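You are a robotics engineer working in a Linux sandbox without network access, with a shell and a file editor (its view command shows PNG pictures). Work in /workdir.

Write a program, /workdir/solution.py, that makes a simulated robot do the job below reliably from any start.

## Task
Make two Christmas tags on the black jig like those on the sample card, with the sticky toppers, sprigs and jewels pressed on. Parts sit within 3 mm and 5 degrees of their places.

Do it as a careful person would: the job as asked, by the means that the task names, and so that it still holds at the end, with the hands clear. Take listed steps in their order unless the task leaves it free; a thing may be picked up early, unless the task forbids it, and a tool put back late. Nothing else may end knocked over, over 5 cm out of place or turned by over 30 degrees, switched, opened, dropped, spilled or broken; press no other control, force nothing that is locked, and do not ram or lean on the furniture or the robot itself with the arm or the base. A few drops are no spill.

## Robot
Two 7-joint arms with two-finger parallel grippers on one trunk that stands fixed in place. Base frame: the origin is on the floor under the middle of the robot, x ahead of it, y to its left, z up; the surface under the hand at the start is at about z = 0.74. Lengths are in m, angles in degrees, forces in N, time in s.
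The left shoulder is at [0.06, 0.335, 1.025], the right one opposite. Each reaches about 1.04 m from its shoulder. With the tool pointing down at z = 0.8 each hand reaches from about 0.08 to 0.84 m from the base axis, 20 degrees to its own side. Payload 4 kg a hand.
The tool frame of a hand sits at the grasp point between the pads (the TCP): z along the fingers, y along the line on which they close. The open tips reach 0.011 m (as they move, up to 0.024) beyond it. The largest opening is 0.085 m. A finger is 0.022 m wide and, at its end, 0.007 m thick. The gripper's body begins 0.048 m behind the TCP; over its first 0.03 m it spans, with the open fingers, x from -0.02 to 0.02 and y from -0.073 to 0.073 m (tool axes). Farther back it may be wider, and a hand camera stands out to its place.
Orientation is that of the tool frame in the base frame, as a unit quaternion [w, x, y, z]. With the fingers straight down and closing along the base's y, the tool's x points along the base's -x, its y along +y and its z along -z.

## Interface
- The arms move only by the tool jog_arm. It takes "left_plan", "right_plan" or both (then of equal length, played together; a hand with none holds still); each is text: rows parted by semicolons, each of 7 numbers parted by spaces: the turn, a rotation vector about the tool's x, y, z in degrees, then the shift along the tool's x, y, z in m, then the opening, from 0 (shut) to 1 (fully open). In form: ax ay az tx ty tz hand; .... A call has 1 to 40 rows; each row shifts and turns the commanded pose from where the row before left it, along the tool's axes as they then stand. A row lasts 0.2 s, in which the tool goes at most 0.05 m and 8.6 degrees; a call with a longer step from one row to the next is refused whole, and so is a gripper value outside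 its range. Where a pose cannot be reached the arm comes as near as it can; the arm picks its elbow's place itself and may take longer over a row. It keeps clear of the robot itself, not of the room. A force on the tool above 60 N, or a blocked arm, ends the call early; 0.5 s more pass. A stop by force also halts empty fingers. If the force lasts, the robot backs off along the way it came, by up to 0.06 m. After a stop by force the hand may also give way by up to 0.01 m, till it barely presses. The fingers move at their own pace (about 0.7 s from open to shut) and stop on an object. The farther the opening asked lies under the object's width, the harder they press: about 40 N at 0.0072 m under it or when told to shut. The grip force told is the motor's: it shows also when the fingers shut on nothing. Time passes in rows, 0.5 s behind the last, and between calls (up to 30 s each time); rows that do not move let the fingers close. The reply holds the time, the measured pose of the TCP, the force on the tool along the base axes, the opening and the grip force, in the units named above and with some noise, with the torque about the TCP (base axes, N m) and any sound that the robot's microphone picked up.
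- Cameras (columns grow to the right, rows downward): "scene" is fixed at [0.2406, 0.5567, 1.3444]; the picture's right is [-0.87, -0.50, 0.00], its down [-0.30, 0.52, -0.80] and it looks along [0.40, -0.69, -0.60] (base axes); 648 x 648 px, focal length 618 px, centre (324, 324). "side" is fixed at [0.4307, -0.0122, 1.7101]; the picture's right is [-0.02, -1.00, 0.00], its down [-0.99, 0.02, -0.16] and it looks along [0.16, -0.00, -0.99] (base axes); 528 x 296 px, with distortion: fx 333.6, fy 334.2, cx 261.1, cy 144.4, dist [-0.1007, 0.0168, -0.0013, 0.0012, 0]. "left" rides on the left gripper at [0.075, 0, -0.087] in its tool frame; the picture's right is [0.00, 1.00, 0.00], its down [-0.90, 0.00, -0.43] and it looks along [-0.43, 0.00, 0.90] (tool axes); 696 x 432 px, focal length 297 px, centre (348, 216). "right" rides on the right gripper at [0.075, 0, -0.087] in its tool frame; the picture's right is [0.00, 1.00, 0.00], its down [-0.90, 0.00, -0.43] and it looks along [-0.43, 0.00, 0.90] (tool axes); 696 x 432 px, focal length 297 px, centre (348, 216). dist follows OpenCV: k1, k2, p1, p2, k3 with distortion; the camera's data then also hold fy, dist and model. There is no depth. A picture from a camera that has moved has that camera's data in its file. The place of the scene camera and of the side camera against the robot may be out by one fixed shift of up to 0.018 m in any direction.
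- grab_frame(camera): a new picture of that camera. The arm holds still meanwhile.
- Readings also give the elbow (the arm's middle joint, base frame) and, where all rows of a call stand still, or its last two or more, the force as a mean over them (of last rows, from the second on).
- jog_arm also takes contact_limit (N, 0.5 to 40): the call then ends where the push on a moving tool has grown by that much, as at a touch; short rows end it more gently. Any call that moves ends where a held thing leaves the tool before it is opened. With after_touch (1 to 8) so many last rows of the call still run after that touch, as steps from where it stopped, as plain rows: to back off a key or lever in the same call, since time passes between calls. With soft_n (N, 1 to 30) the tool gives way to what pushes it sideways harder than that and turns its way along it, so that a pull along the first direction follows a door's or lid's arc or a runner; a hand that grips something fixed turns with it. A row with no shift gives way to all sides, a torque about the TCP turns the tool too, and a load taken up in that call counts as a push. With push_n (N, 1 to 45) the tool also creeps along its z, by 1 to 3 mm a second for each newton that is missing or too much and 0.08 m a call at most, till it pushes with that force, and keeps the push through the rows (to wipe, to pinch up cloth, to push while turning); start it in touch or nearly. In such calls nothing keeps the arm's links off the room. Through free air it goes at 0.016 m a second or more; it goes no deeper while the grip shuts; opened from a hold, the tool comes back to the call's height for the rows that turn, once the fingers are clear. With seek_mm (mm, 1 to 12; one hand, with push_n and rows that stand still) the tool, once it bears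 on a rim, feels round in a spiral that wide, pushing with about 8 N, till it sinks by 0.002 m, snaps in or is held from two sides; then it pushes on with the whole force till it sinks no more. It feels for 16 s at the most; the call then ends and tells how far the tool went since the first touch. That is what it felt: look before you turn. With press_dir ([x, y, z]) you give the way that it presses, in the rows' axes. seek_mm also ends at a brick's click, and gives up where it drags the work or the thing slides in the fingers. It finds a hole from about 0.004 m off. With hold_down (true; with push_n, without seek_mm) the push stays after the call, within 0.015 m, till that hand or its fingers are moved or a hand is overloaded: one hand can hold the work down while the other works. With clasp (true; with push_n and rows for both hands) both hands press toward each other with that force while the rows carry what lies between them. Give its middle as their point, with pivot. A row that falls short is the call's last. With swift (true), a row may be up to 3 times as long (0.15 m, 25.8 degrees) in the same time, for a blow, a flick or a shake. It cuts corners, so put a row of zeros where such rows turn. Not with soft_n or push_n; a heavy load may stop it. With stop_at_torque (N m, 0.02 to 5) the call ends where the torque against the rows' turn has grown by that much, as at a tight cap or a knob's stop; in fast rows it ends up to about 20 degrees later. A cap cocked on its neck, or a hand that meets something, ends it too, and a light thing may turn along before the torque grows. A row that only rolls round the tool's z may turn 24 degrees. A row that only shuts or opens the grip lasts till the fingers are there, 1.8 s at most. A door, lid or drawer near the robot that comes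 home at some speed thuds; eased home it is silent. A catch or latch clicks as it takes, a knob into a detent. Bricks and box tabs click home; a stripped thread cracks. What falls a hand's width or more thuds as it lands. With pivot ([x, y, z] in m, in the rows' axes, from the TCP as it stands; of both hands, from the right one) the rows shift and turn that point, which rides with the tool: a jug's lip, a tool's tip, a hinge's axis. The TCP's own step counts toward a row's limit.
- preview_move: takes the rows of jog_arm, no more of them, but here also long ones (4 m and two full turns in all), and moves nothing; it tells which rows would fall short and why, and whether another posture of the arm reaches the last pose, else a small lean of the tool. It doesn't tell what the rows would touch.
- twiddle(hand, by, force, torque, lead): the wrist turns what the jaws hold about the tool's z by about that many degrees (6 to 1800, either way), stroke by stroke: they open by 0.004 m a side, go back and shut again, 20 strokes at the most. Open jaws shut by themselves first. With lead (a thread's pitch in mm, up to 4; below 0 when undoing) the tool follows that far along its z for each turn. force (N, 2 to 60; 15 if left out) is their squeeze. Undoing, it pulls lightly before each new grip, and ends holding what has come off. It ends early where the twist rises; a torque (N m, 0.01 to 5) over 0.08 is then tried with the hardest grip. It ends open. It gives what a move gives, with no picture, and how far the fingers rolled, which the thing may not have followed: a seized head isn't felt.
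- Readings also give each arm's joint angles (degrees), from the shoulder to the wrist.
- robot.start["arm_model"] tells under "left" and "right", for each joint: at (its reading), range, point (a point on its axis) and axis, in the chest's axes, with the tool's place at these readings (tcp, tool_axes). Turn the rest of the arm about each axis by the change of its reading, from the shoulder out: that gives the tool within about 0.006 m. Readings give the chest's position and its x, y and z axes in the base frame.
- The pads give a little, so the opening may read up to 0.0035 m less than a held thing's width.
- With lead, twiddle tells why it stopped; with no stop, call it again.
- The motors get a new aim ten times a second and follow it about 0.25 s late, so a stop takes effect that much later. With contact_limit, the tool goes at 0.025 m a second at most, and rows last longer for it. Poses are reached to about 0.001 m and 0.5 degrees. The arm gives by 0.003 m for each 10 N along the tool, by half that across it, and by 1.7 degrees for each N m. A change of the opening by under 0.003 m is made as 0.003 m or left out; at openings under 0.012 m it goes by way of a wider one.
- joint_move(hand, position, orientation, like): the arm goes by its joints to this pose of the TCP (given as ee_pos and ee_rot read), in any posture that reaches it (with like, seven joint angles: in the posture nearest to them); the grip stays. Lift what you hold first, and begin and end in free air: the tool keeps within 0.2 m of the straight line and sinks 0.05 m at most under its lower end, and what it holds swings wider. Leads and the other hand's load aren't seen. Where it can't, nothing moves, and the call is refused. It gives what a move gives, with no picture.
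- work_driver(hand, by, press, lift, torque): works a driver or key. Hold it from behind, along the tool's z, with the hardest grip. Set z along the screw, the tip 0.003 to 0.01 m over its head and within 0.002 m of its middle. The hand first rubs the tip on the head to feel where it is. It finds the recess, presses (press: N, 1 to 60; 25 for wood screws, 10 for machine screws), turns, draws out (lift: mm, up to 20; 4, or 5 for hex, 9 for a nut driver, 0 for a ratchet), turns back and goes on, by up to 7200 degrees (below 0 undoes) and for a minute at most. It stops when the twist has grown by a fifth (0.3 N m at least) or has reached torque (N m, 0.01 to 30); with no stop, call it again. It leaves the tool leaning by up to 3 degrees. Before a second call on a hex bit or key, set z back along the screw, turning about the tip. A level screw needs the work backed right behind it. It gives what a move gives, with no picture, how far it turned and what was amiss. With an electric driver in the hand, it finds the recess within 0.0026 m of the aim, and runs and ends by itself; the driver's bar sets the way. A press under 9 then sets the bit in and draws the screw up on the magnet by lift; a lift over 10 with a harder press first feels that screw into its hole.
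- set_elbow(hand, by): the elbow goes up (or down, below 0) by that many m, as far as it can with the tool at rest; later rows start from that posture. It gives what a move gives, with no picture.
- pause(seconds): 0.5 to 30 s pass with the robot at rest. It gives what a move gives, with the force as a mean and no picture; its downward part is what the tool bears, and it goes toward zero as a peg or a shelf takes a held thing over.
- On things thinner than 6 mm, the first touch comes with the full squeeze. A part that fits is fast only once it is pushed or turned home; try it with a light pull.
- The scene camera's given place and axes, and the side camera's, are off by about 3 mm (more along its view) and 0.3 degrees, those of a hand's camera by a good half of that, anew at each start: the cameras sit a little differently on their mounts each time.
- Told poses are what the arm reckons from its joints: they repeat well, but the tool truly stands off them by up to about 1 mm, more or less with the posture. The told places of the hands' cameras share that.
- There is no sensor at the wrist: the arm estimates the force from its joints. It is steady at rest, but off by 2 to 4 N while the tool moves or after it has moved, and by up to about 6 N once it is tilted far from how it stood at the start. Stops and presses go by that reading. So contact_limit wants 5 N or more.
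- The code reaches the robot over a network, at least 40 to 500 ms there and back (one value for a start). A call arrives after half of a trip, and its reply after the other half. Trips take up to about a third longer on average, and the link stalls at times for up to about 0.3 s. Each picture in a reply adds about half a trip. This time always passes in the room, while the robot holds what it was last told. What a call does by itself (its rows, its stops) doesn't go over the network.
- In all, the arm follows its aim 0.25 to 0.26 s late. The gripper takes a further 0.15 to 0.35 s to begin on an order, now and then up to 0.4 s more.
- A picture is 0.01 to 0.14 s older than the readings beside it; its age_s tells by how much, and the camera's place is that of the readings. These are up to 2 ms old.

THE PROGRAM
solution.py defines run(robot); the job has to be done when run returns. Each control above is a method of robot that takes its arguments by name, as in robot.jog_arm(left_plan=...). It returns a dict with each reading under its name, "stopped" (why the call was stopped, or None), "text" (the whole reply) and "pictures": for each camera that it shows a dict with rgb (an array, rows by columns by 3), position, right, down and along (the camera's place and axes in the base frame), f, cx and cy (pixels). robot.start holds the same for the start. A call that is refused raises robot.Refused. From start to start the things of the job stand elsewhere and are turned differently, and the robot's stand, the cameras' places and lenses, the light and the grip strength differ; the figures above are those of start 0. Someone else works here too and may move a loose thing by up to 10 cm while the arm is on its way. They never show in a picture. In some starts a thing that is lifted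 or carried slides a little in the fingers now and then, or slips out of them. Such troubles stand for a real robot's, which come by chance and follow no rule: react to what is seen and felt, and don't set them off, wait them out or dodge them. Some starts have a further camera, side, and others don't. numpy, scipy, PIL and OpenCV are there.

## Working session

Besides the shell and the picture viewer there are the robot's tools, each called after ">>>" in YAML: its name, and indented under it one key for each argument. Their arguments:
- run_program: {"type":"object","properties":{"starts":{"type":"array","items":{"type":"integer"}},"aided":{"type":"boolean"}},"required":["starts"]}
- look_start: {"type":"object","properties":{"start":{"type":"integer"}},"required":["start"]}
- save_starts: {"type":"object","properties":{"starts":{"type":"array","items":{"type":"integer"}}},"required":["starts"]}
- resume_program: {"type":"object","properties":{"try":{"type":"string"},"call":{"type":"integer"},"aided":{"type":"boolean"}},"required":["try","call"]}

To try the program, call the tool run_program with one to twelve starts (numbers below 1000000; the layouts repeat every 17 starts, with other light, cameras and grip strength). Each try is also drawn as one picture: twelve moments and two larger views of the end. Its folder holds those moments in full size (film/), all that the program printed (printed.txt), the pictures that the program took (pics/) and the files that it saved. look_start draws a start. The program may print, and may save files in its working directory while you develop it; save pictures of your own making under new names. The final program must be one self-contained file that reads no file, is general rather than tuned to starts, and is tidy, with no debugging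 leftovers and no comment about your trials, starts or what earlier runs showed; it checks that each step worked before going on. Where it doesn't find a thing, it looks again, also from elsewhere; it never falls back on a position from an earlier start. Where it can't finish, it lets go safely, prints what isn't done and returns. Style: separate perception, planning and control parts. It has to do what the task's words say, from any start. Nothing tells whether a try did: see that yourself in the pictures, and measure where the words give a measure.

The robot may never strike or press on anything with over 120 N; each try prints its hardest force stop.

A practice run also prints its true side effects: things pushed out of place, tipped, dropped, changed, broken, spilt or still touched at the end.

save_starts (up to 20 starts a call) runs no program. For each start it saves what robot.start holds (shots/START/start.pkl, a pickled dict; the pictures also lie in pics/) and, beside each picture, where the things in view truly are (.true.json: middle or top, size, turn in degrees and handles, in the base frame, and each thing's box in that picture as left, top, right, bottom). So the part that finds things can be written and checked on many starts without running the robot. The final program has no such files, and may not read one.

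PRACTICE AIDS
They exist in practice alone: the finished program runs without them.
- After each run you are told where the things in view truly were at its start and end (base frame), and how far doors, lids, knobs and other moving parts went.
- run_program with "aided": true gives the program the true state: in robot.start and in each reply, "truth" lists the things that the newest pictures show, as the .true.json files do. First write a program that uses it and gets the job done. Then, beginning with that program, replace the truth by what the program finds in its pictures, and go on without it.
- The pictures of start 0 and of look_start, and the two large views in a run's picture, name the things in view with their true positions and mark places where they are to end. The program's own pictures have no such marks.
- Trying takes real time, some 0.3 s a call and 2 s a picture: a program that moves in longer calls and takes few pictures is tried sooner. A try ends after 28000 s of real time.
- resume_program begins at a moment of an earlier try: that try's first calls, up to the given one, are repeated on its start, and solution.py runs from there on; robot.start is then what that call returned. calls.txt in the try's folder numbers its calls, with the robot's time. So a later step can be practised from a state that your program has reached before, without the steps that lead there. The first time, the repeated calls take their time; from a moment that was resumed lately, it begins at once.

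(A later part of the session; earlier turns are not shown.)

```bash
cd /workdir; cat src/d_planning.py src/e_control.py
```

```text
# --------------------------------------------------------------------------------------
# Planning
# --------------------------------------------------------------------------------------

@dataclass(frozen=True)
class Part:
    """A kind of part and how it may be handled."""
    shape: Shape
    step: int     # the leaflet's step in which it is put on
    holds: tuple  # (yaw of the hand, middle of the contact along the pad, allowed shifts of the pad)
    wall: float   # height of the sides that the pads can bear on
    clearance: float = 1.1 * MM  # of the fingertips over its underside, to keep them off the glue


def holds(*rows):
    """Holds in degrees and mm, each also with the hand turned half round."""
    return tuple((np.radians(yaw + half), sign * middle * MM, tuple(MM * np.array(shifts)))
                 for yaw, middle, shifts in rows for half, sign in ((0, 1), (180, -1)))


TAG_HOLDS = holds((0, 0, (0, -12, 12, -24, 24)))
TOPPER_HOLDS = holds((0, 10, (0,)))
SPRIG_SHIFTS = (0, -2, 2, -4, 4, -6, 6)
JEWEL_HOLDS = holds(*((yaw, 0, SPRIG_SHIFTS) for yaw in range(-90, 90, 9)))

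TAGS = [Part(shape, 2, TAG_HOLDS, 2 * MM, -6 * MM) for shape in (BURGUNDY_TAG, RAINBOW_TAG)]

# What goes on each tag, in an order that leaves room for the fingers.
TRIMMINGS = {
    RAINBOW_TAG: [Part(BERRY_SPRIG, 3, holds((90, -2, (0,)), (0, 0, SPRIG_SHIFTS)), 3.8 * MM),
                  Part(FIR_SPRIG, 3, holds((0, 0, SPRIG_SHIFTS)), 3.8 * MM),
                  Part(WHITE_TOPPER, 3, TOPPER_HOLDS, 4.2 * MM),
                  Part(SILVER_JEWEL, 4, JEWEL_HOLDS, Jewel.WALL)],
    BURGUNDY_TAG: [Part(GOLD_TOPPER, 3, TOPPER_HOLDS, 4.2 * MM),
                   *3 * [Part(GOLD_JEWEL, 4, JEWEL_HOLDS, Jewel.WALL)]],
}

APPROACH_GAP = 3.5 * MM
RELEASE_GAP = 1.8 * MM
DODGE = 0.7 * MM
LEAST_OVERLAP = 1.9 * MM   # of a pad and the side that it bears on
PEDESTAL_ROOM = 6 * MM     # for the fingertips under the edge of a part on its pedestal
REACH_MARGIN = MM * np.array([4, 0, 20, 0])
CROWN_OPENING = 10.1 * MM  # of the fingers that press on the steep slopes of a jewel
PITCHES = np.radians([0, *(sign * size for size in (3, 6, 9, 12, 15, 18, 21, 24) for sign in (1, -1))])


@dataclass
class Grip:
    """How a thing is held: the TCP's pose in the thing's frame, the hand's pitch, and the width held."""
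    pose: np.ndarray
    pitch: float
    width: float

    @property
    def clearance(self):
        """The height of the fingertips' lowest corner over the thing's underside."""
        return self.pose[2] - tip_drop(self.width, self.pitch)

    @property
    def depth(self):
        """How far the fingertips stand out under the thing."""
        return max(-self.clearance, 0)


@dataclass
class Transfer:
    """A way to take a part and to lay it."""
    grip: Grip
    spin: float         # the turn that a jewel is taken to have when gripped
    offset: np.ndarray  # from the part's place, to make room for the fingers
    gap: float          # between each finger and the part on the way down to it


def tool_axes(yaw, pitch):
    """Fingers down; at yaw 0 they close along y and a pitch leans their tips forward."""
    cos, sin = np.cos(pitch), np.sin(pitch)
    return turn(yaw) @ np.array([[-cos, 0, sin], [0, 1, 0], [-sin, 0, -cos]])


def beyond_reach(side, pose, pitch):
    """The level vector by which pose lies beyond the reach of the left (1) or right (-1) arm."""
    wrist = pose[:3] - WRIST_TO_TCP * tool_axes(pose[3], pitch)[:, 2] - SHOULDER * [1, side, 1]
    out = np.hypot(wrist[0], wrist[1])
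    return wrist * [1, 1, 0] * max(1 - np.sqrt(WRIST_REACH ** 2 - wrist[2] ** 2) / out, 0)


def least_pitch(side, pose):
    """The smallest pitch that brings the hand as near to pose as any does."""
    pitches = np.radians([0, 5, -5, 10, -10, 15, -15, 20, -20, 25, -25])
    return min(pitches, key=lambda pitch: np.linalg.norm(beyond_reach(side, pose, pitch)) + 0.08 * abs(pitch))


def bearing(side, point):
    """The direction in which an arm stretches to reach point."""
    return np.arctan2(point[1] - side * SHOULDER[1], point[0] - SHOULDER[0])


def unwound(side, yaw):
    """The yaw on the one turn that this arm's wrist has: mostly to its own side."""
    return side * (wrap(side * yaw - np.radians(125)) + np.radians(125))


def easy_yaw(side, point):
    """A yaw that looks ahead and keeps the wrist off its stop."""
    return side * max(side * bearing(side, point) + np.radians(12), 0)


def awkwardness(side, tcp):
    """A cost for turning the hand far from ahead, or toward the wrist's stop."""
    past_stop = side * (bearing(side, tcp) - unwound(side, tcp[3]))
    return 0.5 * unwound(side, tcp[3]) ** 2 + 25 * max(past_stop, 0)


def make_grip(part, yaw, middle, shift, pitch, room):
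    """The grip on a part with this much room under it, or None where the pads would not get enough of it."""
    outline = part.shape.outline @ turn(yaw)[:2, :2]
    across = outline[np.abs(outline[:, 0] - middle - shift) < FINGER_HALF_WIDTH, 1]
    slope = np.sin(pitch)
    highest = part.wall - LEAST_OVERLAP + shift * slope - FINGER_HALF_WIDTH * abs(slope)
    if highest < -room:
        return None
    tip_height = np.clip(part.clearance, -room, highest) + FINGER_HALF_WIDTH * abs(slope)
    tip = np.array([middle + shift, (across.max() + across.min()) / 2, tip_height])
    tcp = tip - tip_reach(np.ptp(across)) * np.array([slope, 0, -np.cos(pitch)])
    return Grip(np.r_[turn(yaw) @ tcp, yaw], pitch, np.ptp(across))


def finger_room(tcp, grip, gap, obstacles):
    """How far each finger, opened by gap, stays from obstacles (n, 2); below 0 where it meets them."""
    local = (obstacles - tcp[:2]) @ turn(tcp[3])[:2, :2]
    along = np.abs(local[:, :1] - (tip_reach(grip.width) - 3 * MM) * np.sin(grip.pitch)) - FINGER_HALF_WIDTH
    half = (FINGER_THICKNESS + gap) / 2
    across = np.abs(local[:, 1:] * [1, -1] - grip.width / 2 - half) - half
    outside = np.hypot(np.maximum(along, 0), np.maximum(across, 0))
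    return np.min(outside + np.minimum(np.maximum(along, across), 0), axis=0, initial=np.inf)


def finger_middles(tcp, opening):
    """The spots (2, 2) under the middles of the two fingers."""
    return np.array([compose(tcp, [0, side * (opening + FINGER_THICKNESS) / 2, 0, 0])[:2] for side in (-1, 1)])


def crowding(tcp, grip, gap, obstacles):
    """A cost for fingers that come near obstacles."""
    return float(np.sum(np.maximum(3.5 - finger_room(tcp, grip, gap, obstacles) / MM, 0) ** 2))


def pin_footprints(pad):
    rims = np.vstack([circle_edges(pin[:2], pin[2], 0, 12)[:, :3] for pin in PAD_PINS])
    return spread(pad, rims)[0, :, :2]


def reachable_grip(part, side, ends, hold, room):
    """The most upright grip of this hold with which the arm reaches the part at all of ends."""
    for pitch in PITCHES:
        grip = make_grip(part, *hold, pitch, room)
        if grip and not any(beyond_reach(side, compose(end, grip.pose) + REACH_MARGIN, pitch).any() for end in ends):
            return grip
    return None


def plan_transfers(part, side, source, target, near_source, near_target, raised):
    """Ways for an arm to take a part from source to target past obstacles, best first.
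    raised tells that the part lies on its pedestal, with room under its edges."""
    near_source, near_target = (points[np.linalg.norm(points - pose[:2], axis=1) < 0.06]
                                for points, pose in ((near_source, source), (near_target, target)))
    plans = []
    for (yaw, middle, shifts), spin in itertools.product(part.holds, range(part.shape.symmetry)):
        spun = source + [0, 0, 0, 2 * np.pi * spin / part.shape.symmetry]
        for shift in shifts:
            grip = reachable_grip(part, side, (spun, target), (yaw, middle, shift), PEDESTAL_ROOM * raised)
            if grip is None:
                continue
            taking = compose(spun, grip.pose)
            room = finger_room(taking, grip, 0, near_source).min()
            gap = np.clip(room - 1 * MM, RELEASE_GAP, APPROACH_GAP)
            cost = (30 * abs(grip.pitch) + 0.5 * abs(shift) / MM + 5 * max(part.clearance - grip.clearance, 0) / MM
                    + 2 * (spin != 0) + awkwardness(side, taking) + crowding(taking, grip, APPROACH_GAP, near_source))
            for dodge in (0, -DODGE, DODGE):
                offset = np.r_[turn(yaw) @ [0, dodge, 0], 0]
                laying = compose(compose(target, offset), grip.pose)
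                extra = 2 * (dodge != 0) + awkwardness(side, laying) + crowding(laying, grip, RELEASE_GAP, near_target)
                plans.append((cost + extra, Transfer(grip, spun[3] - source[3], offset, gap)))
    return [plan for _, plan in sorted(plans, key=lambda item: item[0])]


def make_touch(shape, yaw, shift, pitch):
    """How the fingertips bear on a laid part: shut on a flat top, or astride a jewel's crown,
    which clings to them less."""
    if isinstance(shape, Jewel):
        opening, edge = CROWN_OPENING, -shift
        height = np.interp(opening / 2, *shape.profile[:0:-1].T)
    else:
        opening, edge, height = 0, np.sign(pitch) * FINGER_HALF_WIDTH, shape.height
    tcp = height * UP - tool_axes(yaw, pitch) @ [edge, 0, tip_reach(opening)]
    return Grip(np.r_[tcp, yaw], pitch, opening)


def plan_press(shape, side, pose, obstacles):
    """The best way for an arm to press on a part that lies at pose among obstacles, or None."""
    obstacles = obstacles[np.linalg.norm(obstacles - pose[:2], axis=1) < 0.04]
    options = []
    for yaw, shift in itertools.product(np.radians(range(0, 360, 15)), MM * np.array([0, -2.5, 2.5, -5, 5])):
        touches = (make_touch(shape, yaw, shift, pitch) for pitch in PITCHES)
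        touch = next((touch for touch in touches
                      if not beyond_reach(side, compose(pose, touch.pose) + REACH_MARGIN, touch.pitch).any()), None)
        if touch:
            tcp = compose(pose, touch.pose)
            overhang = max(2 * FINGER_HALF_WIDTH + 8 * MM - np.ptp(shape.outline @ turn(yaw)[:2, 0]), 0)
            options.append((30 * abs(touch.pitch) + (0.5 * abs(shift) + overhang) / MM + awkwardness(side, tcp)
                            + crowding(tcp, touch, 0, obstacles), touch))
    return min(options, key=lambda option: option[0], default=(0, None))[1]


# --------------------------------------------------------------------------------------
# Control
# --------------------------------------------------------------------------------------

OVERSHOOT = 6 * MM  # how far past a surface a hand aims so as to feel it


class Arm:
    """One arm with its gripper and camera. side is 1 for the left and -1 for the right."""
    ROWS_PER_CALL = 40
    ROW_TURN = np.radians(8)
    CLEAR_HEIGHT = TABLE + 0.085
    TOUCH = 6.0
    GIVE = 0.72 * MM  # the aim runs ahead of the tool by this for each newton
    PUSH_LEAN = 0.28  # a push that is aimed straight down also drives outward from the shoulder

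    def __init__(self, robot, side):
        self.robot, self.side = robot, side
        self.name = "left" if side > 0 else "right"
        self.height_error = 0.0
        self.mount_error = np.zeros(3)
        self.gains = np.ones(3)
        self.reading = robot.start
        self.aim = self.tool
        self.opening = MAX_OPENING
        self.held_width = None
        self.taken_at = None
        self.strain = np.zeros(4)

    @property
    def tool(self):
        """The measured place and axes of the TCP."""
        w, x, y, z = self.reading[self.name + "_ee_rot"]
        place = np.array(self.reading[self.name + "_ee_pos"]) - self.height_error * UP
        return place, Rotation.from_quat([x, y, z, w]).as_matrix()

    @staticmethod
    def _stance(tool):
        """Pose and pitch for a place and axes."""
        place, axes = tool
        return np.r_[place, np.arctan2(-axes[0, 1], axes[1, 1])], -np.arcsin(axes[2, 0])

    @property
    def pose(self):
        return self._stance(self.tool)[0]

    @property
    def pitch(self):
        return self._stance(self.aim)[1]

    @property
    def width(self):
        return self.reading[self.name + "_grip_width"]

    @property
    def upward_force(self):
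        return self.reading[self.name + "_wrist_force"][2]

    @property
    def tip_height(self):
        pose, pitch = self._stance(self.tool)
        return pose[2] - tip_drop(self.width, pitch)

    def _path(self, stops, step):
        """Places and axes, a row apart, from the aim through stops, each a pose and a pitch."""
        path, (pose, pitch) = [], self._stance(self.aim)
        here = np.r_[pose[:3], unwound(self.side, pose[3]), pitch]
        for pose, pitch in stops:
            there = np.r_[pose[:3], unwound(self.side, pose[3]), pitch]
            count = max(np.linalg.norm(there[:3] - here[:3]) / step, np.linalg.norm(there[3:] - here[3:]) / self.ROW_TURN)
            for point in np.linspace(here, there, int(count) + 2)[1:]:
                path.append((point[:3] - beyond_reach(self.side, point[:4], point[4]), tool_axes(*point[3:])))
            here = there
        return path

    def _plan(self, path):
        rows = []
        for (start, axes), (end, end_axes) in zip([self.aim] + path, path):
            spin = Rotation.from_matrix(axes.T @ end_axes).as_rotvec(degrees=True)
            rows.append(" ".join(f"{value:.6f}" for value in (*spin, *(end - start) @ axes, self.opening / MAX_OPENING)))
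        return {self.name + "_plan": ";".join(rows)}

    def _play(self, path, **options):
        """Run a path. Returns why it was stopped, or None."""
        stopped = None
        for first in range(0, len(path), self.ROWS_PER_CALL):
            piece = path[first:first + self.ROWS_PER_CALL]
            self.reading = self.robot.jog_arm(**self._plan(piece), **options)
            stopped = self.reading["stopped"]
            self.aim = self.tool if stopped else piece[-1]
            if stopped:
                break
        if self.held_width is not None and not self.holding():
            raise Trouble("it slipped from the fingers")
        return stopped

    def move(self, *stops, step=0.03):
        """Go through stops in free air and come to rest."""
        for allowed in (2.5 * MM, 5 * MM):
            path = self._path(stops, step)
            stopped = self._play(path + path[-1:])
            miss = np.linalg.norm(self.tool[0] - path[-1][0])
            if not stopped and miss < allowed:
                return
            self.aim, stops = self.tool, stops[-1:]
            only_let_go = stopped and "left the tool" in stopped and self.held_width is None
            if (stopped or miss > 10 * MM) and not only_let_go:
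                break
        raise Trouble(f"the {self.name} arm did not get there ({stopped or 'it fell short'})")

    def shift(self, by, step, force=TOUCH):
        """Shift and turn the aim gently. Returns whether this force stopped the hand."""
        aim, pitch = self._stance(self.aim)
        return bool(self._play(self._path([(aim + by, pitch)], step), contact_limit=force))

    def can_reach(self, stops):
        path = self._path(stops, 0.1)
        path = path[::-(len(path) // self.ROWS_PER_CALL + 1)][::-1]
        return "fall short" not in self.robot.preview_move(**self._plan(path))["text"]

    def route(self, pose, pitch, height=CLEAR_HEIGHT):
        """Stops that lead up to height, across, and down to pose."""
        here, own_pitch = self._stance(self.aim)
        stops = [(np.r_[here[:2], height, here[3]], own_pitch)] if here[2] < height - 1 * MM else []
        if pose[2] < height:
            stops.append((np.r_[pose[:2], height, pose[3]], pitch))
        return stops + [(pose, pitch)]

    def travel(self, pose, opening=None):
        """Take the empty hand to pose, as upright as its reach allows."""
        self.rise_to(self.CLEAR_HEIGHT)
        self.opening = self.opening if opening is None else opening
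        self.move(*self.route(pose, least_pitch(self.side, pose)))

    def rise_to(self, z, step=0.015):
        pose, pitch = self._stance(self.aim)
        if pose[2] < z - 1 * MM:
            self.move((np.r_[pose[:2], z, pose[3]], pitch), step=step)

    def settle(self, pose, tolerance=0.4 * MM):
        """Nudge the aim till the measured pose is at pose, or something is in the way."""
        for gain in (1.0, 0.7, 0.7, 0.7):
            error = np.r_[(pose - self.pose)[:3], wrap(pose[3] - self.pose[3])]
            if np.abs(error[:3]).max() < tolerance and abs(error[3]) < np.radians(0.6):
                return
            if self.shift(gain * error, 2 * MM):
                return

    def feel_down(self, z, step=1 * MM):
        """Lower the TCP toward z. Returns whether something stopped it."""
        return self.shift(np.array([0, 0, z - self.pose[2], 0]), step)

    def glide(self, *shifts):
        """Shift the aim slowly by each of these in turn, whatever the hand feels."""
        aim, pitch = self._stance(self.aim)
        path = self._path([(aim + shift, pitch) for shift in np.cumsum(shifts, axis=0)], 1.5 * MM)
        self._play(path + path[-1:])

    def bear_down(self, z, force):
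        """Lower the TCP to z, where it meets a thing, and stay pushing on that with about this force."""
        way = np.r_[turn(bearing(self.side, self.pose)) @ [-self.PUSH_LEAN, 0, -1], 0]
        unloaded, missing, gap = self.upward_force, force, self.pose[2] - z
        for _ in range(3):
            self.glide([0, 0, -gap, 0], missing * self.GIVE * way)
            self.strain = self.strain + missing * self.GIVE * way
            missing, gap = force - (self.upward_force - unloaded), 0
            if missing < force / 4:
                return
        self.ease_off(0.01)
        raise Trouble("nothing was felt under the fingers")

    def rock(self, angle, edge):
        """Pitch the hand about the line across its fingertips that lies edge from their middle."""
        aim, pitch = self._stance(self.aim)
        pivot = np.array([np.sign(angle) * edge, 0, tip_reach(self.width)])
        stops = [(aim + np.r_[(self.aim[1] - tool_axes(aim[3], other)) @ pivot, 0], other)
                 for other in np.linspace(pitch, pitch + angle, 6)[1:]]
        if not beyond_reach(self.side, *stops[-1]).any():
            self._play(self._path(stops, 3 * MM))

    def ease_off(self, height, dab=0.0):
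        """Take back the push and rise by height. In between, dab once more with this share of the push."""
        strain, self.strain = self.strain, np.zeros(4)
        hop, rest = np.r_[1.5 * MM * UP, 0], np.zeros(4)
        again = [hop, -hop, dab * strain, rest, rest, -dab * strain] if dab else []
        self.glide(-strain, *again, np.r_[height * UP, 0])

    def wiggle(self, angle=np.radians(5)):
        """Turn the hand to and fro, which loosens a held thing that is stuck down."""
        aim, pitch = self._stance(self.aim)
        self._play(self._path([(aim + [0, 0, 0.5 * MM, yaw], pitch) for yaw in (angle, angle, -angle, -angle, 0)], 2 * MM))

    def set_opening(self, opening):
        """Move the fingers, and wait till they are there or have closed on something."""
        self.opening = float(np.clip(opening, 0, MAX_OPENING))
        for _ in range(3):
            self._play([self.aim])
            if abs(self.width - self.opening) < 1.5 * MM or self.holding():
                return

    def grasp(self, width):
        """Close on a thing of this width. Returns whether one is held; if not, the fingers are open again."""
        opening = self.opening
        self.set_opening(width - SQUEEZE)
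        if abs(self.width - width) < 3 * MM and self.holding():
            self.held_width, self.taken_at = self.width, self.pose
            return True
        self.set_opening(opening)
        return False

    def holding(self):
        return self.width > self.opening + 1 * MM and self.reading[self.name + "_grip_force"] > 4

    def release(self, gap=RELEASE_GAP):
        if self.held_width is not None:
            opening, self.held_width = self.held_width + 2 * gap, None
            self.set_opening(opening)

    def carry_back(self):
        """Bring the held thing back over where it was taken."""
        above = self.taken_at + [0, 0, 0.01, 0]
        self.move(*self.route(above, self.pitch, max(above[2], self.pose[2]) + 0.015), step=0.02)
        self.settle(above)

    def set_down(self):
        self.feel_down(TABLE + tip_reach(self.width) - OVERSHOOT, step=2 * MM)

    def look(self):
        picture = dict(self.robot.grab_frame(camera=self.name)["pictures"][self.name])
        picture["position"] = np.array(picture["position"]) - self.height_error * UP
        return View(picture, self.tool, self.width, self.mount_error, self.gains)

    def look_from(self, pose):
        self.travel(pose, MAX_OPENING)
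        return self.look()

    def set_height(self, error):
        """Take in that the arm's heights read this much too high."""
        self.height_error += error
        self.aim = (self.aim[0] - error * UP, self.aim[1])

    @property
    def parking(self):
        return np.array([0.42, 0.38 * self.side, 1.0, np.radians(40) * self.side])

    def park(self):
        if apart(self.pose, self.parking) > 0.02:
            self.travel(self.parking)

    def unfold(self):
        """Go to the parking place in the elbow-out posture that unwound() counts on."""
        axes = tool_axes(self.parking[3], 0)
        x, y, z, w = Rotation.from_matrix(axes).as_quat()
        try:
            self.reading = self.robot.joint_move(hand=self.name, position=self.parking[:3].tolist(),
                                                 orientation=[w, x, y, z], like=ELBOW_OUT)
            self.aim = self.tool
        except self.robot.Refused:
            self.park()
```

```bash
cd /workdir; cat src/f_job.py
```

```text
# --------------------------------------------------------------------------------------
# The job
# --------------------------------------------------------------------------------------

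PRESS_FORCE = 5.5
DAB = 0.65  # a press can shear the glue off again, so a dab with this share of its force follows it
ROCKS = np.radians([15, -15, 24, -24, 15, -15, 24, -24])  # to peel the fingers off a part that clings
TRIES = 7
APPROACHES = 6      # at most in one try
BENCH_DEPTH = 0.26  # beyond the jig's middle stand the leaflets
CARRY_HEIGHT = TABLE + 0.036
SEARCH_SPOTS = [(0.04, 0.19), (0.1, 0.27), (-0.04, 0.27), (0.04, 0.08), (-0.08, 0.12), (0.04, -0.05), (0.04, -0.19)]
SAMPLE_TAGS = {RAINBOW_TAG: [0.006, 0.043, CARD_TOP, 0], BURGUNDY_TAG: [0.006, -0.043, CARD_TOP, 0]}
SAMPLE_STATIONS = [(180, 0, 0, 0.09), (0, 0.03, 0, 0.06), (0, 0, 0, 0.09), (180, 0, 0.04, 0.09), (0, 0, 0.04, 0.07),
                   (0, 0, -0.04, 0.07), (180, 0, -0.04, 0.09)]
NUDGES = MM * np.array([(0, 0), (0, 1), (0, -1), (1, 0), (-1, 0), (0, 0), (0, 1.5), (0, -1.5)])
LEVELS = TABLE + np.array([PEDESTAL_TOP, 11 * MM, 0])
LOOSE_SHAPES = list(dict.fromkeys(part.shape for part in TAGS + sum(TRIMMINGS.values(), [])))


@dataclass(eq=False)
class Task:
    """One part to put in its place: a tag on its pad, or a trimming on its tag."""
    part: Part
    base: "Task"                # the task of the tag under it; None for a tag
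    place: np.ndarray           # in the frame of the tag, or of the jig
    sample: np.ndarray          # where its like lies on the sample card
    pose: np.ndarray = None     # where it lies, once it is in its place
    left_at: np.ndarray = None  # where a hand last had it
    snags: tuple = ()           # spots where the fingers could not go down beside it
    failures: int = 0
    laid: bool = False
    pressed: bool = False

    @property
    def done(self):
        return self.laid and (self.base is None or self.pressed)

    def __str__(self):
        return self.part.shape.name + (f" on the {self.base}" if self.base else "")


class Job:
    def __init__(self, robot):
        self.robot = robot
        self.arms = {side: Arm(robot, side) for side in (1, -1)}
        self.jig = self.card = None
        self.tasks = []
        self.board_yaw = {1: 0.0, -1: 0.0}

    def arm(self, side):
        """The arm of this side, with the other one out of its way."""
        self.arms[-side].park()
        return self.arms[side]

    def side_of(self, point):
        return 1 if point[1] > self.jig[1] else -1

    def target(self, task):
        return compose(task.base.pose if task.base else self.jig, task.place)

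    # ---- Getting to know the bench ----

    def find_fixture(self, shape, spots):
        """Look down on spots in turn till the shape is seen."""
        for x, y in spots:
            arm = self.arm(1 if y > 0 else -1)
            view = arm.look_from(np.array([x, y, TABLE + 0.22, easy_yaw(arm.side, (x, y))]))
            found = search(shape, view, np.array([x + 0.05, y, TABLE, 0]), 0.22, np.radians(32))
            if found and found[0][1] > SURE:
                return found[0][0]
        raise Trouble(f"the {shape.name} was not found")

    def calibrate(self, arm):
        """Learn the arm's height error by touching a pad, and its camera's place and colour cast
        from views of the jig with the hand turned different ways."""
        pad = compose(self.jig, [0, arm.side * PAD_OFFSET, PAD_TOP + tip_reach(0), 0])
        arm.travel(pad + [0, 0, 0.025, 0], 0)
        if not arm.feel_down(pad[2] - 0.02, step=4 * MM):
            raise Trouble("the jig was not felt")
        arm.rise_to(arm.pose[2] + 3 * MM)
        if not arm.feel_down(arm.pose[2] - 3 * MM - OVERSHOOT):
            raise Trouble("the jig was not felt")
        arm.set_height(arm.pose[2] - pad[2])

        rows, places, yaws = [], [], []
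        for yaw in np.radians([0, 180, 90, 135, 45]):
            view = arm.look_from(self.jig + [0, 0, 0.125, arm.side * yaw])
            pose, _ = track(JIG, view, self.jig, reach=12 * MM, swing=np.radians(3))
            pose = refine(JIG, [view], pose, free_height=True)
            if JIG.quality(view, pose) > SURE:
                rows.append(np.c_[-view.tool[1], np.eye(3)[:, :2]])
                places.append(pose[:3] - TABLE * UP)
                yaws.append(pose[3])
            if len(rows) == 2:
                solution = np.linalg.lstsq(np.vstack(rows), np.concatenate(places), rcond=None)[0]
                arm.mount_error, arm.gains = solution[:3], colour_gains(view, pose)
                self.jig = np.r_[solution[3:], TABLE, np.mean(yaws)]
                return
        raise Trouble("the jig was not seen clearly")

    def read_sample(self, tag):
        """Add the tasks for one tag, with the places that its trimmings have on the sample."""
        kinds = TRIMMINGS[tag.shape]
        guess = compose(self.card, SAMPLE_TAGS[tag.shape])
        arm, views = self.arm(self.side_of(guess)), []
        for yaw, dx, dy, z in SAMPLE_STATIONS:
            views.append(arm.look_from(np.r_[guess[:2] + [dx, dy], TABLE + z, np.radians(yaw)]))
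            found = len(views) > 2 and read_trimmings(tag.shape, [part.shape for part in kinds], views, guess)
            if found:
                sample, poses = found
                base = Task(tag, None, np.array([0, arm.side * PAD_OFFSET, PAD_TOP, 0]), sample)
                self.tasks.append(base)
                self.tasks += [Task(part, base, relative(sample, pose), pose) for part, pose in zip(kinds, poses)]
                return
        raise Trouble(f"the sample of the {tag.shape.name} could not be read")

    def prepare(self):
        for arm in self.arms.values():
            arm.unfold()
        self.jig = self.find_fixture(JIG, [(0.55, -0.02), (0.5, 0.15), (0.5, -0.2), (0.65, 0.1), (0.4, -0.05)])
        spots = self.jig[:2] + [(0.08, 0), (0.08, 0.08), (0.08, -0.08), (0, 0.2), (0, -0.2)]
        self.card = self.find_fixture(SAMPLE_CARD, spots)
        for tag in TAGS:
            self.calibrate(self.arm(self.side_of(compose(self.card, SAMPLE_TAGS[tag.shape]))))
            self.read_sample(tag)

    # ---- Finding a loose part ----

    def settled_things(self):
        """Shapes and poses of the sample's parts and of those in their places."""
        return [(task.part.shape, pose) for task in self.tasks for pose in (task.sample, task.pose) if pose is not None]

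    def may_be_loose(self, shape, view, pose):
        """Whether a sighting is on the bench and not of a settled thing of this shape."""
        return relative(self.jig, pose)[0] < BENCH_DEPTH and all(
            apart(along_sight(view, shape, pose, place[2]), place) > 6 * MM
            for other, place in self.settled_things() if other is shape)

    def is_clear(self, pose):
        """Whether a pose lies outside all settled trimmings."""
        return not any(pose[2] < place[2] + 3 * MM and min(np.linalg.norm(footprints([(other, place)]) - pose[:2], axis=1)) < 2 * MM
                       for other, place in self.settled_things() if not other.is_large)

    def is_on_jig(self, pose):
        return np.all(np.abs(relative(self.jig, pose)[:2]) < JIG.outline.max(axis=0))

    def is_raised(self, pose):
        """Whether a part at pose is on a pedestal."""
        return not self.is_on_jig(pose) and pose[2] > LEVELS[:2].mean()

    def stations(self, task, side):
        """Hand poses to look for a part from, each with the radius to search."""
        if task.left_at is not None:
            for yaw in (0, np.pi / 2):
                yield np.r_[task.left_at[:2], TABLE + 0.11, yaw], 0.08
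        for x, y in SEARCH_SPOTS:
            yield np.r_[compose(self.jig, [x, side * y, 0, 0])[:2], TABLE + 0.15, np.pi / 2], 0.2

    def sightings(self, task):
        """Yield (arm, view, pose) wherever the part seems to lie, looking from more and more places."""
        shape, side, tried = task.part.shape, self.side_of(self.target(task)), []
        for spot, radius in self.stations(task, side):
            arm = self.arm(side if abs(spot[1] - self.jig[1]) < 0.06 else self.side_of(spot))
            view = arm.look_from(spot * [1, 1, 1, arm.side])
            for levels, yaw_range, enough in ((LEVELS[:1], np.radians(24), SURE), (LEVELS, np.pi, LIKELY)):
                found = [item for z in levels
                         for item in search(shape, view, np.r_[spot[:2], z, self.board_yaw[side]], radius, yaw_range, 8)
                         if item[1] > enough and self.may_be_loose(shape, view, item[0])]
                for pose, _ in sorted(found, key=lambda item: -item[1])[:2]:
                    if all(apart(along_sight(view, shape, pose, other[2]), other) > 8 * MM for other in tried):
                        tried.append(pose)
                        yield arm, view, pose

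    def obstacles(self, task):
        """Points that cover the jig's pins and the other trimmings that are in their places."""
        laid = [(other.part.shape, other.pose) for other in self.tasks
                if other.base and other.pose is not None and other is not task]
        pins = [pin_footprints(compose(self.jig, [0, side * PAD_OFFSET, 0, 0])) for side in self.arms]
        return np.vstack([footprints(laid), *pins])

    def plan(self, arm, task, source, neighbours):
        """The best transfer that the arm can make, or None."""
        target, fixed = self.target(task), self.obstacles(task)
        near_source = np.vstack([fixed, neighbours, *task.snags])
        refused = []
        for plan in plan_transfers(task.part, arm.side, source, target, near_source, fixed, self.is_raised(source)):
            ends = [compose(end, plan.grip.pose) for end in (source + [0, 0, 0, plan.spin], target)]
            yaws = np.array([end[3] for end in ends])
            if any(np.abs(wrap(yaws - other)).max() < np.radians(10) for other in refused):
                continue
            if arm.can_reach([(end + [0, 0, z, 0], plan.grip.pitch) for end in ends for z in (0.02, 0, 0.02)]):
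                return plan
            refused.append(yaws)
            if len(refused) > 12:
                break
        return None

    def approach(self, arm, task, view, guess):
        """Hover over a sighting and look again. Returns the part's pose and a plan, or None."""
        shape = task.part.shape
        neighbours = footprints((other, pose) for other in LOOSE_SHAPES
                                for pose, quality in search(other, view, np.r_[guess[:2], LEVELS[0], guess[3]], 0.09)
                                if quality > SURE and apart(pose, guess) > shape.radius / 2 + 6 * MM
                                and self.is_raised(pose))
        plan = self.plan(arm, task, guess, neighbours)
        if plan is None:
            return None
        sightings = []
        for go_there in (self.stand_aside, self.hover):
            go_there(arm, plan, guess)
            close = arm.look()
            found = [item for z in LEVELS
                     for item in search(shape, close, along_sight(view, shape, guess, z), 10 * MM, np.radians(8), 1)]
            pose, quality = max(found, key=lambda item: item[1], default=(None, 0))
            if quality < LIKELY:
                return None
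            sightings.append((close, pose))
        pose = triangulate(shape, sightings)
        qualities = [shape.quality(seen, pose) for seen, _ in sightings]
        if max(qualities) < SURE or min(qualities) < LIKELY or not TABLE - 4 * MM < pose[2] < LEVELS[0] + 9 * MM:
            return None
        if not self.may_be_loose(shape, close, pose) or not self.is_clear(pose):
            return None
        if self.is_raised(pose):
            pose = refine(shape, [close], along_sight(close, shape, pose, LEVELS[0]), 0.4 * MM)
        if not (self.is_raised(pose) and self.is_raised(guess)):
            plan = self.plan(arm, task, pose, neighbours)
        return plan and (pose, plan)

    def stand_aside(self, arm, plan, pose):
        """Go to where the part is seen from another angle than from right over it."""
        tcp = compose(np.r_[pose[:2], LEVELS[0] + 0.042, pose[3] + plan.spin], plan.grip.pose)
        ways = [compose(tcp, [0, dy, 0, 0]) for dy in (-0.055, 0.055)]
        arm.travel(min(ways, key=lambda way: apart(way, SHOULDER * [1, arm.side, 1])), MAX_OPENING)

    def hover(self, arm, plan, pose):
        """Bring the opened fingers over a part, clear of anything on a pedestal."""
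        tcp = compose(np.r_[pose[:2], LEVELS[0] + 0.02 + plan.grip.depth, pose[3] + plan.spin], plan.grip.pose)
        arm.opening = min(plan.grip.width + 2 * plan.gap, MAX_OPENING)
        if apart(tcp, arm.pose) > 5 * MM or abs(wrap(tcp[3] - arm.pose[3])) > np.radians(10):
            arm.move(*arm.route(tcp, plan.grip.pitch, tcp[2] + 0.02))
        else:
            arm.move((tcp, plan.grip.pitch))

    # ---- Handling a part ----

    def find(self, task):
        """An arm that has seen the part from close by, the part's pose, and a plan for it."""
        for arm, view, guess in itertools.islice(self.sightings(task), APPROACHES):
            found = self.approach(arm, task, view, guess)
            if found:
                return arm, *found
        task.failures += 2
        raise Trouble("it was not found within reach")

    def seize(self, arm, task, pose, plan):
        """Grip the part that lies at pose. The plan's grip becomes the grip as it came to be."""
        grip, raised = plan.grip, self.is_raised(pose)
        if raised and task.part.shape.symmetry == 1:
            self.board_yaw[arm.side] = pose[3]
        self.hover(arm, plan, pose)
        task.left_at = pose = pose + [0, 0, 0, plan.spin]
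        tcp = compose(pose, grip.pose)
        arm.feel_down(tcp[2] + grip.depth + task.part.shape.height + 4 * MM, step=4 * MM)
        arm.settle(np.r_[tcp[:2], arm.pose[2], tcp[3]], 0.6 * MM)
        if raised:
            stopped = arm.feel_down(tcp[2], step=2 * MM)
            excess = (arm.pose[2] - tcp[2]) * stopped
        else:
            stopped = arm.feel_down(tcp[2] - OVERSHOOT)
            excess = arm.tip_height - pose[2]
            if stopped and excess > -2.5 * MM:
                pose[2], tcp[2] = pose[2] + excess, tcp[2] + excess
        if excess > 2.2 * MM:
            task.snags += (finger_middles(arm.pose, arm.width),)
            raise Trouble("the fingers met something on the way down")
        if raised or task.base:
            arm.settle(tcp, 0.5 * MM)
        if not arm.grasp(grip.width):
            raise Trouble("the fingers did not close on it")
        grip.pose = relative(pose, arm.pose)
        if task.base and self.is_on_jig(pose):
            arm.wiggle()

    def sight_in_hand(self, arm, task, grip):
        """The grip as it is seen to be now; as it was made, if the part can't be made out.
        Notes where the tag under the part lies."""
        view, gripped = arm.look(), compose(arm.pose, inverse(grip.pose))
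        if task.base:
            self.sight_tag(task.base, view)
        floor = min(self.target(task)[2], gripped[2])
        pose, quality = track_held(task.part.shape.in_hand, view, gripped, arm.pose[3], floor)
        return Grip(relative(pose, arm.pose), grip.pitch, grip.width) if quality > LIKELY else grip

    def lay(self, arm, task, plan):
        """Carry the held part to its place, line it up by sight and lower it till it touches."""
        stand_off = plan.grip.depth if task.base else 0  # beside a pad there is room for the fingertips
        above = compose(compose(self.target(task), plan.offset), plan.grip.pose) + [0, 0, stand_off + 11 * MM, 0]
        carry = CARRY_HEIGHT + plan.grip.depth + plan.grip.pose[2]
        arm.move(*arm.route(above, plan.grip.pitch, carry), step=0.02)
        grip = self.sight_in_hand(arm, task, plan.grip)
        for nudge in NUDGES:
            offset = plan.offset + np.r_[turn(grip.pose[3]) @ [*nudge, 0], 0]
            tcp = compose(compose(self.target(task), offset), grip.pose) + [0, 0, stand_off, 0]
            arm.settle(tcp + [0, 0, 8.5 * MM, 0])
            if task.base and not arm.feel_down(tcp[2] + 3 * MM, step=2 * MM):
                arm.settle(np.r_[tcp[:2], arm.pose[2], tcp[3]])
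            arm.feel_down(tcp[2] - OVERSHOOT)
            grip = self.sight_in_hand(arm, task, plan.grip)
            error = relative(compose(self.target(task), offset), compose(arm.pose, inverse(grip.pose)))
            if error[2] < stand_off + 2 * MM:
                if task.base and misfit(error) > 0.6:
                    tcp = compose(compose(self.target(task), offset), grip.pose)
                    arm.settle(np.r_[tcp[:2], arm.pose[2], tcp[3]])
                return
            arm.rise_to(tcp[2] + 8.5 * MM)
        raise Trouble("it would not go down in its place")

    def unsettle(self, tag):
        """Note that the trimmings on this tag may be knocked loose and want pressing again."""
        for task in self.tasks:
            if task.base is tag:
                task.pressed = False

    def put_on(self, task):
        arm, pose, plan = self.find(task)
        self.unsettle(task.base or task)
        self.seize(arm, task, pose, plan)
        self.lay(arm, task, plan)
        arm.release()
        task.left_at = arm.pose

    def stays_behind(self, arm, shape, pose, dab=0.0):
        """Lift the fingers off a part that they bear on. Returns whether it is still where it lay."""
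        loaded = arm.look()
        arm.ease_off(4.5 * MM, dab)
        if share_followed(shape, pose, loaded, arm.look()) > 0.4:
            return False
        arm.rise_to(arm.pose[2] + 0.03)
        return track(shape, arm.look(), pose)[1] > LIKELY

    def peel_off(self, arm, shape, pose, touch):
        """Free the fingers from a part that they have lifted: put it back, then rock them on its top."""
        tcp = compose(pose, touch.pose)
        top = tcp + [0, 0, shape.height - touch.clearance, 0]
        if arm.width > touch.width + 1 * MM:
            arm.move((tcp, touch.pitch), step=4 * MM)
            arm.set_opening(arm.width + 2 * RELEASE_GAP)
        for angle in ROCKS:
            arm.move((top + [0, 0, 1.5 * MM, 0], touch.pitch), step=4 * MM)
            arm.set_opening(0)
            arm.bear_down(top[2], 7 + 8 * abs(angle))
            arm.rock(angle, min(shape.radius / 2, FINGER_HALF_WIDTH))
            if self.stays_behind(arm, shape, pose):
                return
        arm.wiggle()

    def press_on(self, task):
        """Press a laid trimming onto its tag from above, and see to it that it stays behind."""
        shape, arm = task.part.shape, self.arm(self.side_of(task.base.pose))
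        touch = plan_press(shape, arm.side, task.pose, self.obstacles(task))
        if touch is None:
            raise Trouble("it is out of reach")
        overview = compose(task.pose, touch.pose) + [0, 0, 0.035, 0]
        arm.rise_to(overview[2])
        arm.set_opening(0)  # a narrow opening comes out truest from shut
        arm.opening = touch.width
        arm.move(*arm.route(overview, touch.pitch, overview[2]))
        pose, quality = track(shape, arm.look(), task.pose)
        if quality < LIKELY:
            raise Trouble("it is not seen where it was laid")
        tcp = compose(pose, touch.pose)
        arm.move((tcp + [0, 0, 4.5 * MM, 0], touch.pitch), step=0.01)
        arm.settle(tcp + [0, 0, 2.5 * MM, 0], 0.5 * MM)
        arm.bear_down(tcp[2], PRESS_FORCE)
        if not self.stays_behind(arm, shape, pose, DAB):
            self.unsettle(task.base)
            self.peel_off(arm, shape, pose, touch)
            raise Trouble("it clung to the fingers")

    # ---- Checking ----

    def place_views(self, task):
        """Yield views of a task's place from different sides."""
        tag = task.base or task
        middle, arm = (self.target(tag) + self.target(task)) / 2, self.arm(self.side_of(self.target(tag)))
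        for dy, yaw in ((0, 0), (0, np.pi / 2), (0.03, 0), (0, np.pi)):
            yield arm.look_from(np.r_[middle[:2] + [0.03 * np.cos(yaw), dy], TABLE + 0.085, arm.side * yaw])

    def sight_tag(self, tag, view):
        """Whether a tag is seen lying flat between its pins. If so, notes where it lies."""
        shape, target = tag.part.shape, self.target(tag)
        pose, quality = track(shape, view, target, reach=3 * MM, swing=np.radians(3))
        free = refine(shape, [view], pose, 0.4 * MM, free_height=True)
        seated = quality > SURE and free[2] < target[2] + 1.9 * MM and misfit(relative(target, pose)) < 0.7
        if seated:
            tag.pose = pose
        return seated

    def inspect(self, task):
        """Look whether the part and its tag are in their places, and note it."""
        tag, errors, tag_seen = task.base or task, [], False
        for view in self.place_views(task):
            if not self.sight_tag(tag, view):
                continue
            tag_seen = True
            if task is tag:
                break
            pose, quality = track(task.part.shape, view, self.target(task))
            if quality > SURE:
                errors.append(relative(self.target(task), pose))
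                if len(errors) > 1 or misfit(errors[0]) < 0.5:
                    break
        tag.laid = tag_seen
        if not tag_seen:
            tag.pose = None
        elif task.base:
            error = np.mean(errors, axis=0) if errors else None
            task.laid = bool(errors) and misfit(error) < (0.7 if task.failures < 3 and not task.laid else 0.85)
            task.pose = compose(self.target(task), error) if task.laid else None
        return tag.laid and task.laid

    # ---- The whole ----

    def advance(self, task):
        """Take a task one step on, and check that step: lay the part, or else press it on."""
        if task.failures and self.inspect(task) and task.done:
            return
        if task.base and not task.base.laid:
            raise Trouble("its tag is not on the pins")
        if task.laid:
            self.press_on(task)
            task.pressed = True
        else:
            self.put_on(task)
        if not self.inspect(task):
            raise Trouble("it is not in its place")

    def let_go(self, task):
        """Put back what a hand still holds, and lift the hands clear."""
        for arm in self.arms.values():
            if arm.held_width is not None:
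                for step in (arm.carry_back, arm.set_down):
                    with suppress(Trouble, self.robot.Refused):
                        if arm.holding():
                            step()
                task.left_at = arm.pose
                arm.release()
            arm.rise_to(arm.CLEAR_HEIGHT)

    def next_task(self):
        """Lay the parts in the leaflet's order, then press them on, tag by tag and the jewels first."""
        waiting = [task for task in self.tasks
                   if not task.done and task.failures < TRIES and (task.base is None or task.base.laid)]
        to_lay = sorted((task for task in waiting if not task.laid), key=lambda task: task.part.step)
        return next(iter(to_lay + waiting[::-1]), None)

    def work(self):
        self.prepare()
        for task in iter(self.next_task, None):
            try:
                self.advance(task)
            except (Trouble, self.robot.Refused) as trouble:
                print(f"{task}: {trouble}")
                task.failures += 1
                self.let_go(task)
        for arm in self.arms.values():
            arm.park()

    def run(self):
        try:
            self.work()
        except (Trouble, self.robot.Refused) as trouble:
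            print(f"Stopped: {trouble}")
        missing = [str(task) for task in self.tasks if not task.done]
        if sum(task.base is None for task in self.tasks) < len(TAGS):
            print("Not done: both tags")
        else:
            print("Not done: " + ", ".join(missing) if missing else "Both tags are made.")


def run(robot):
    Job(robot).run()
```

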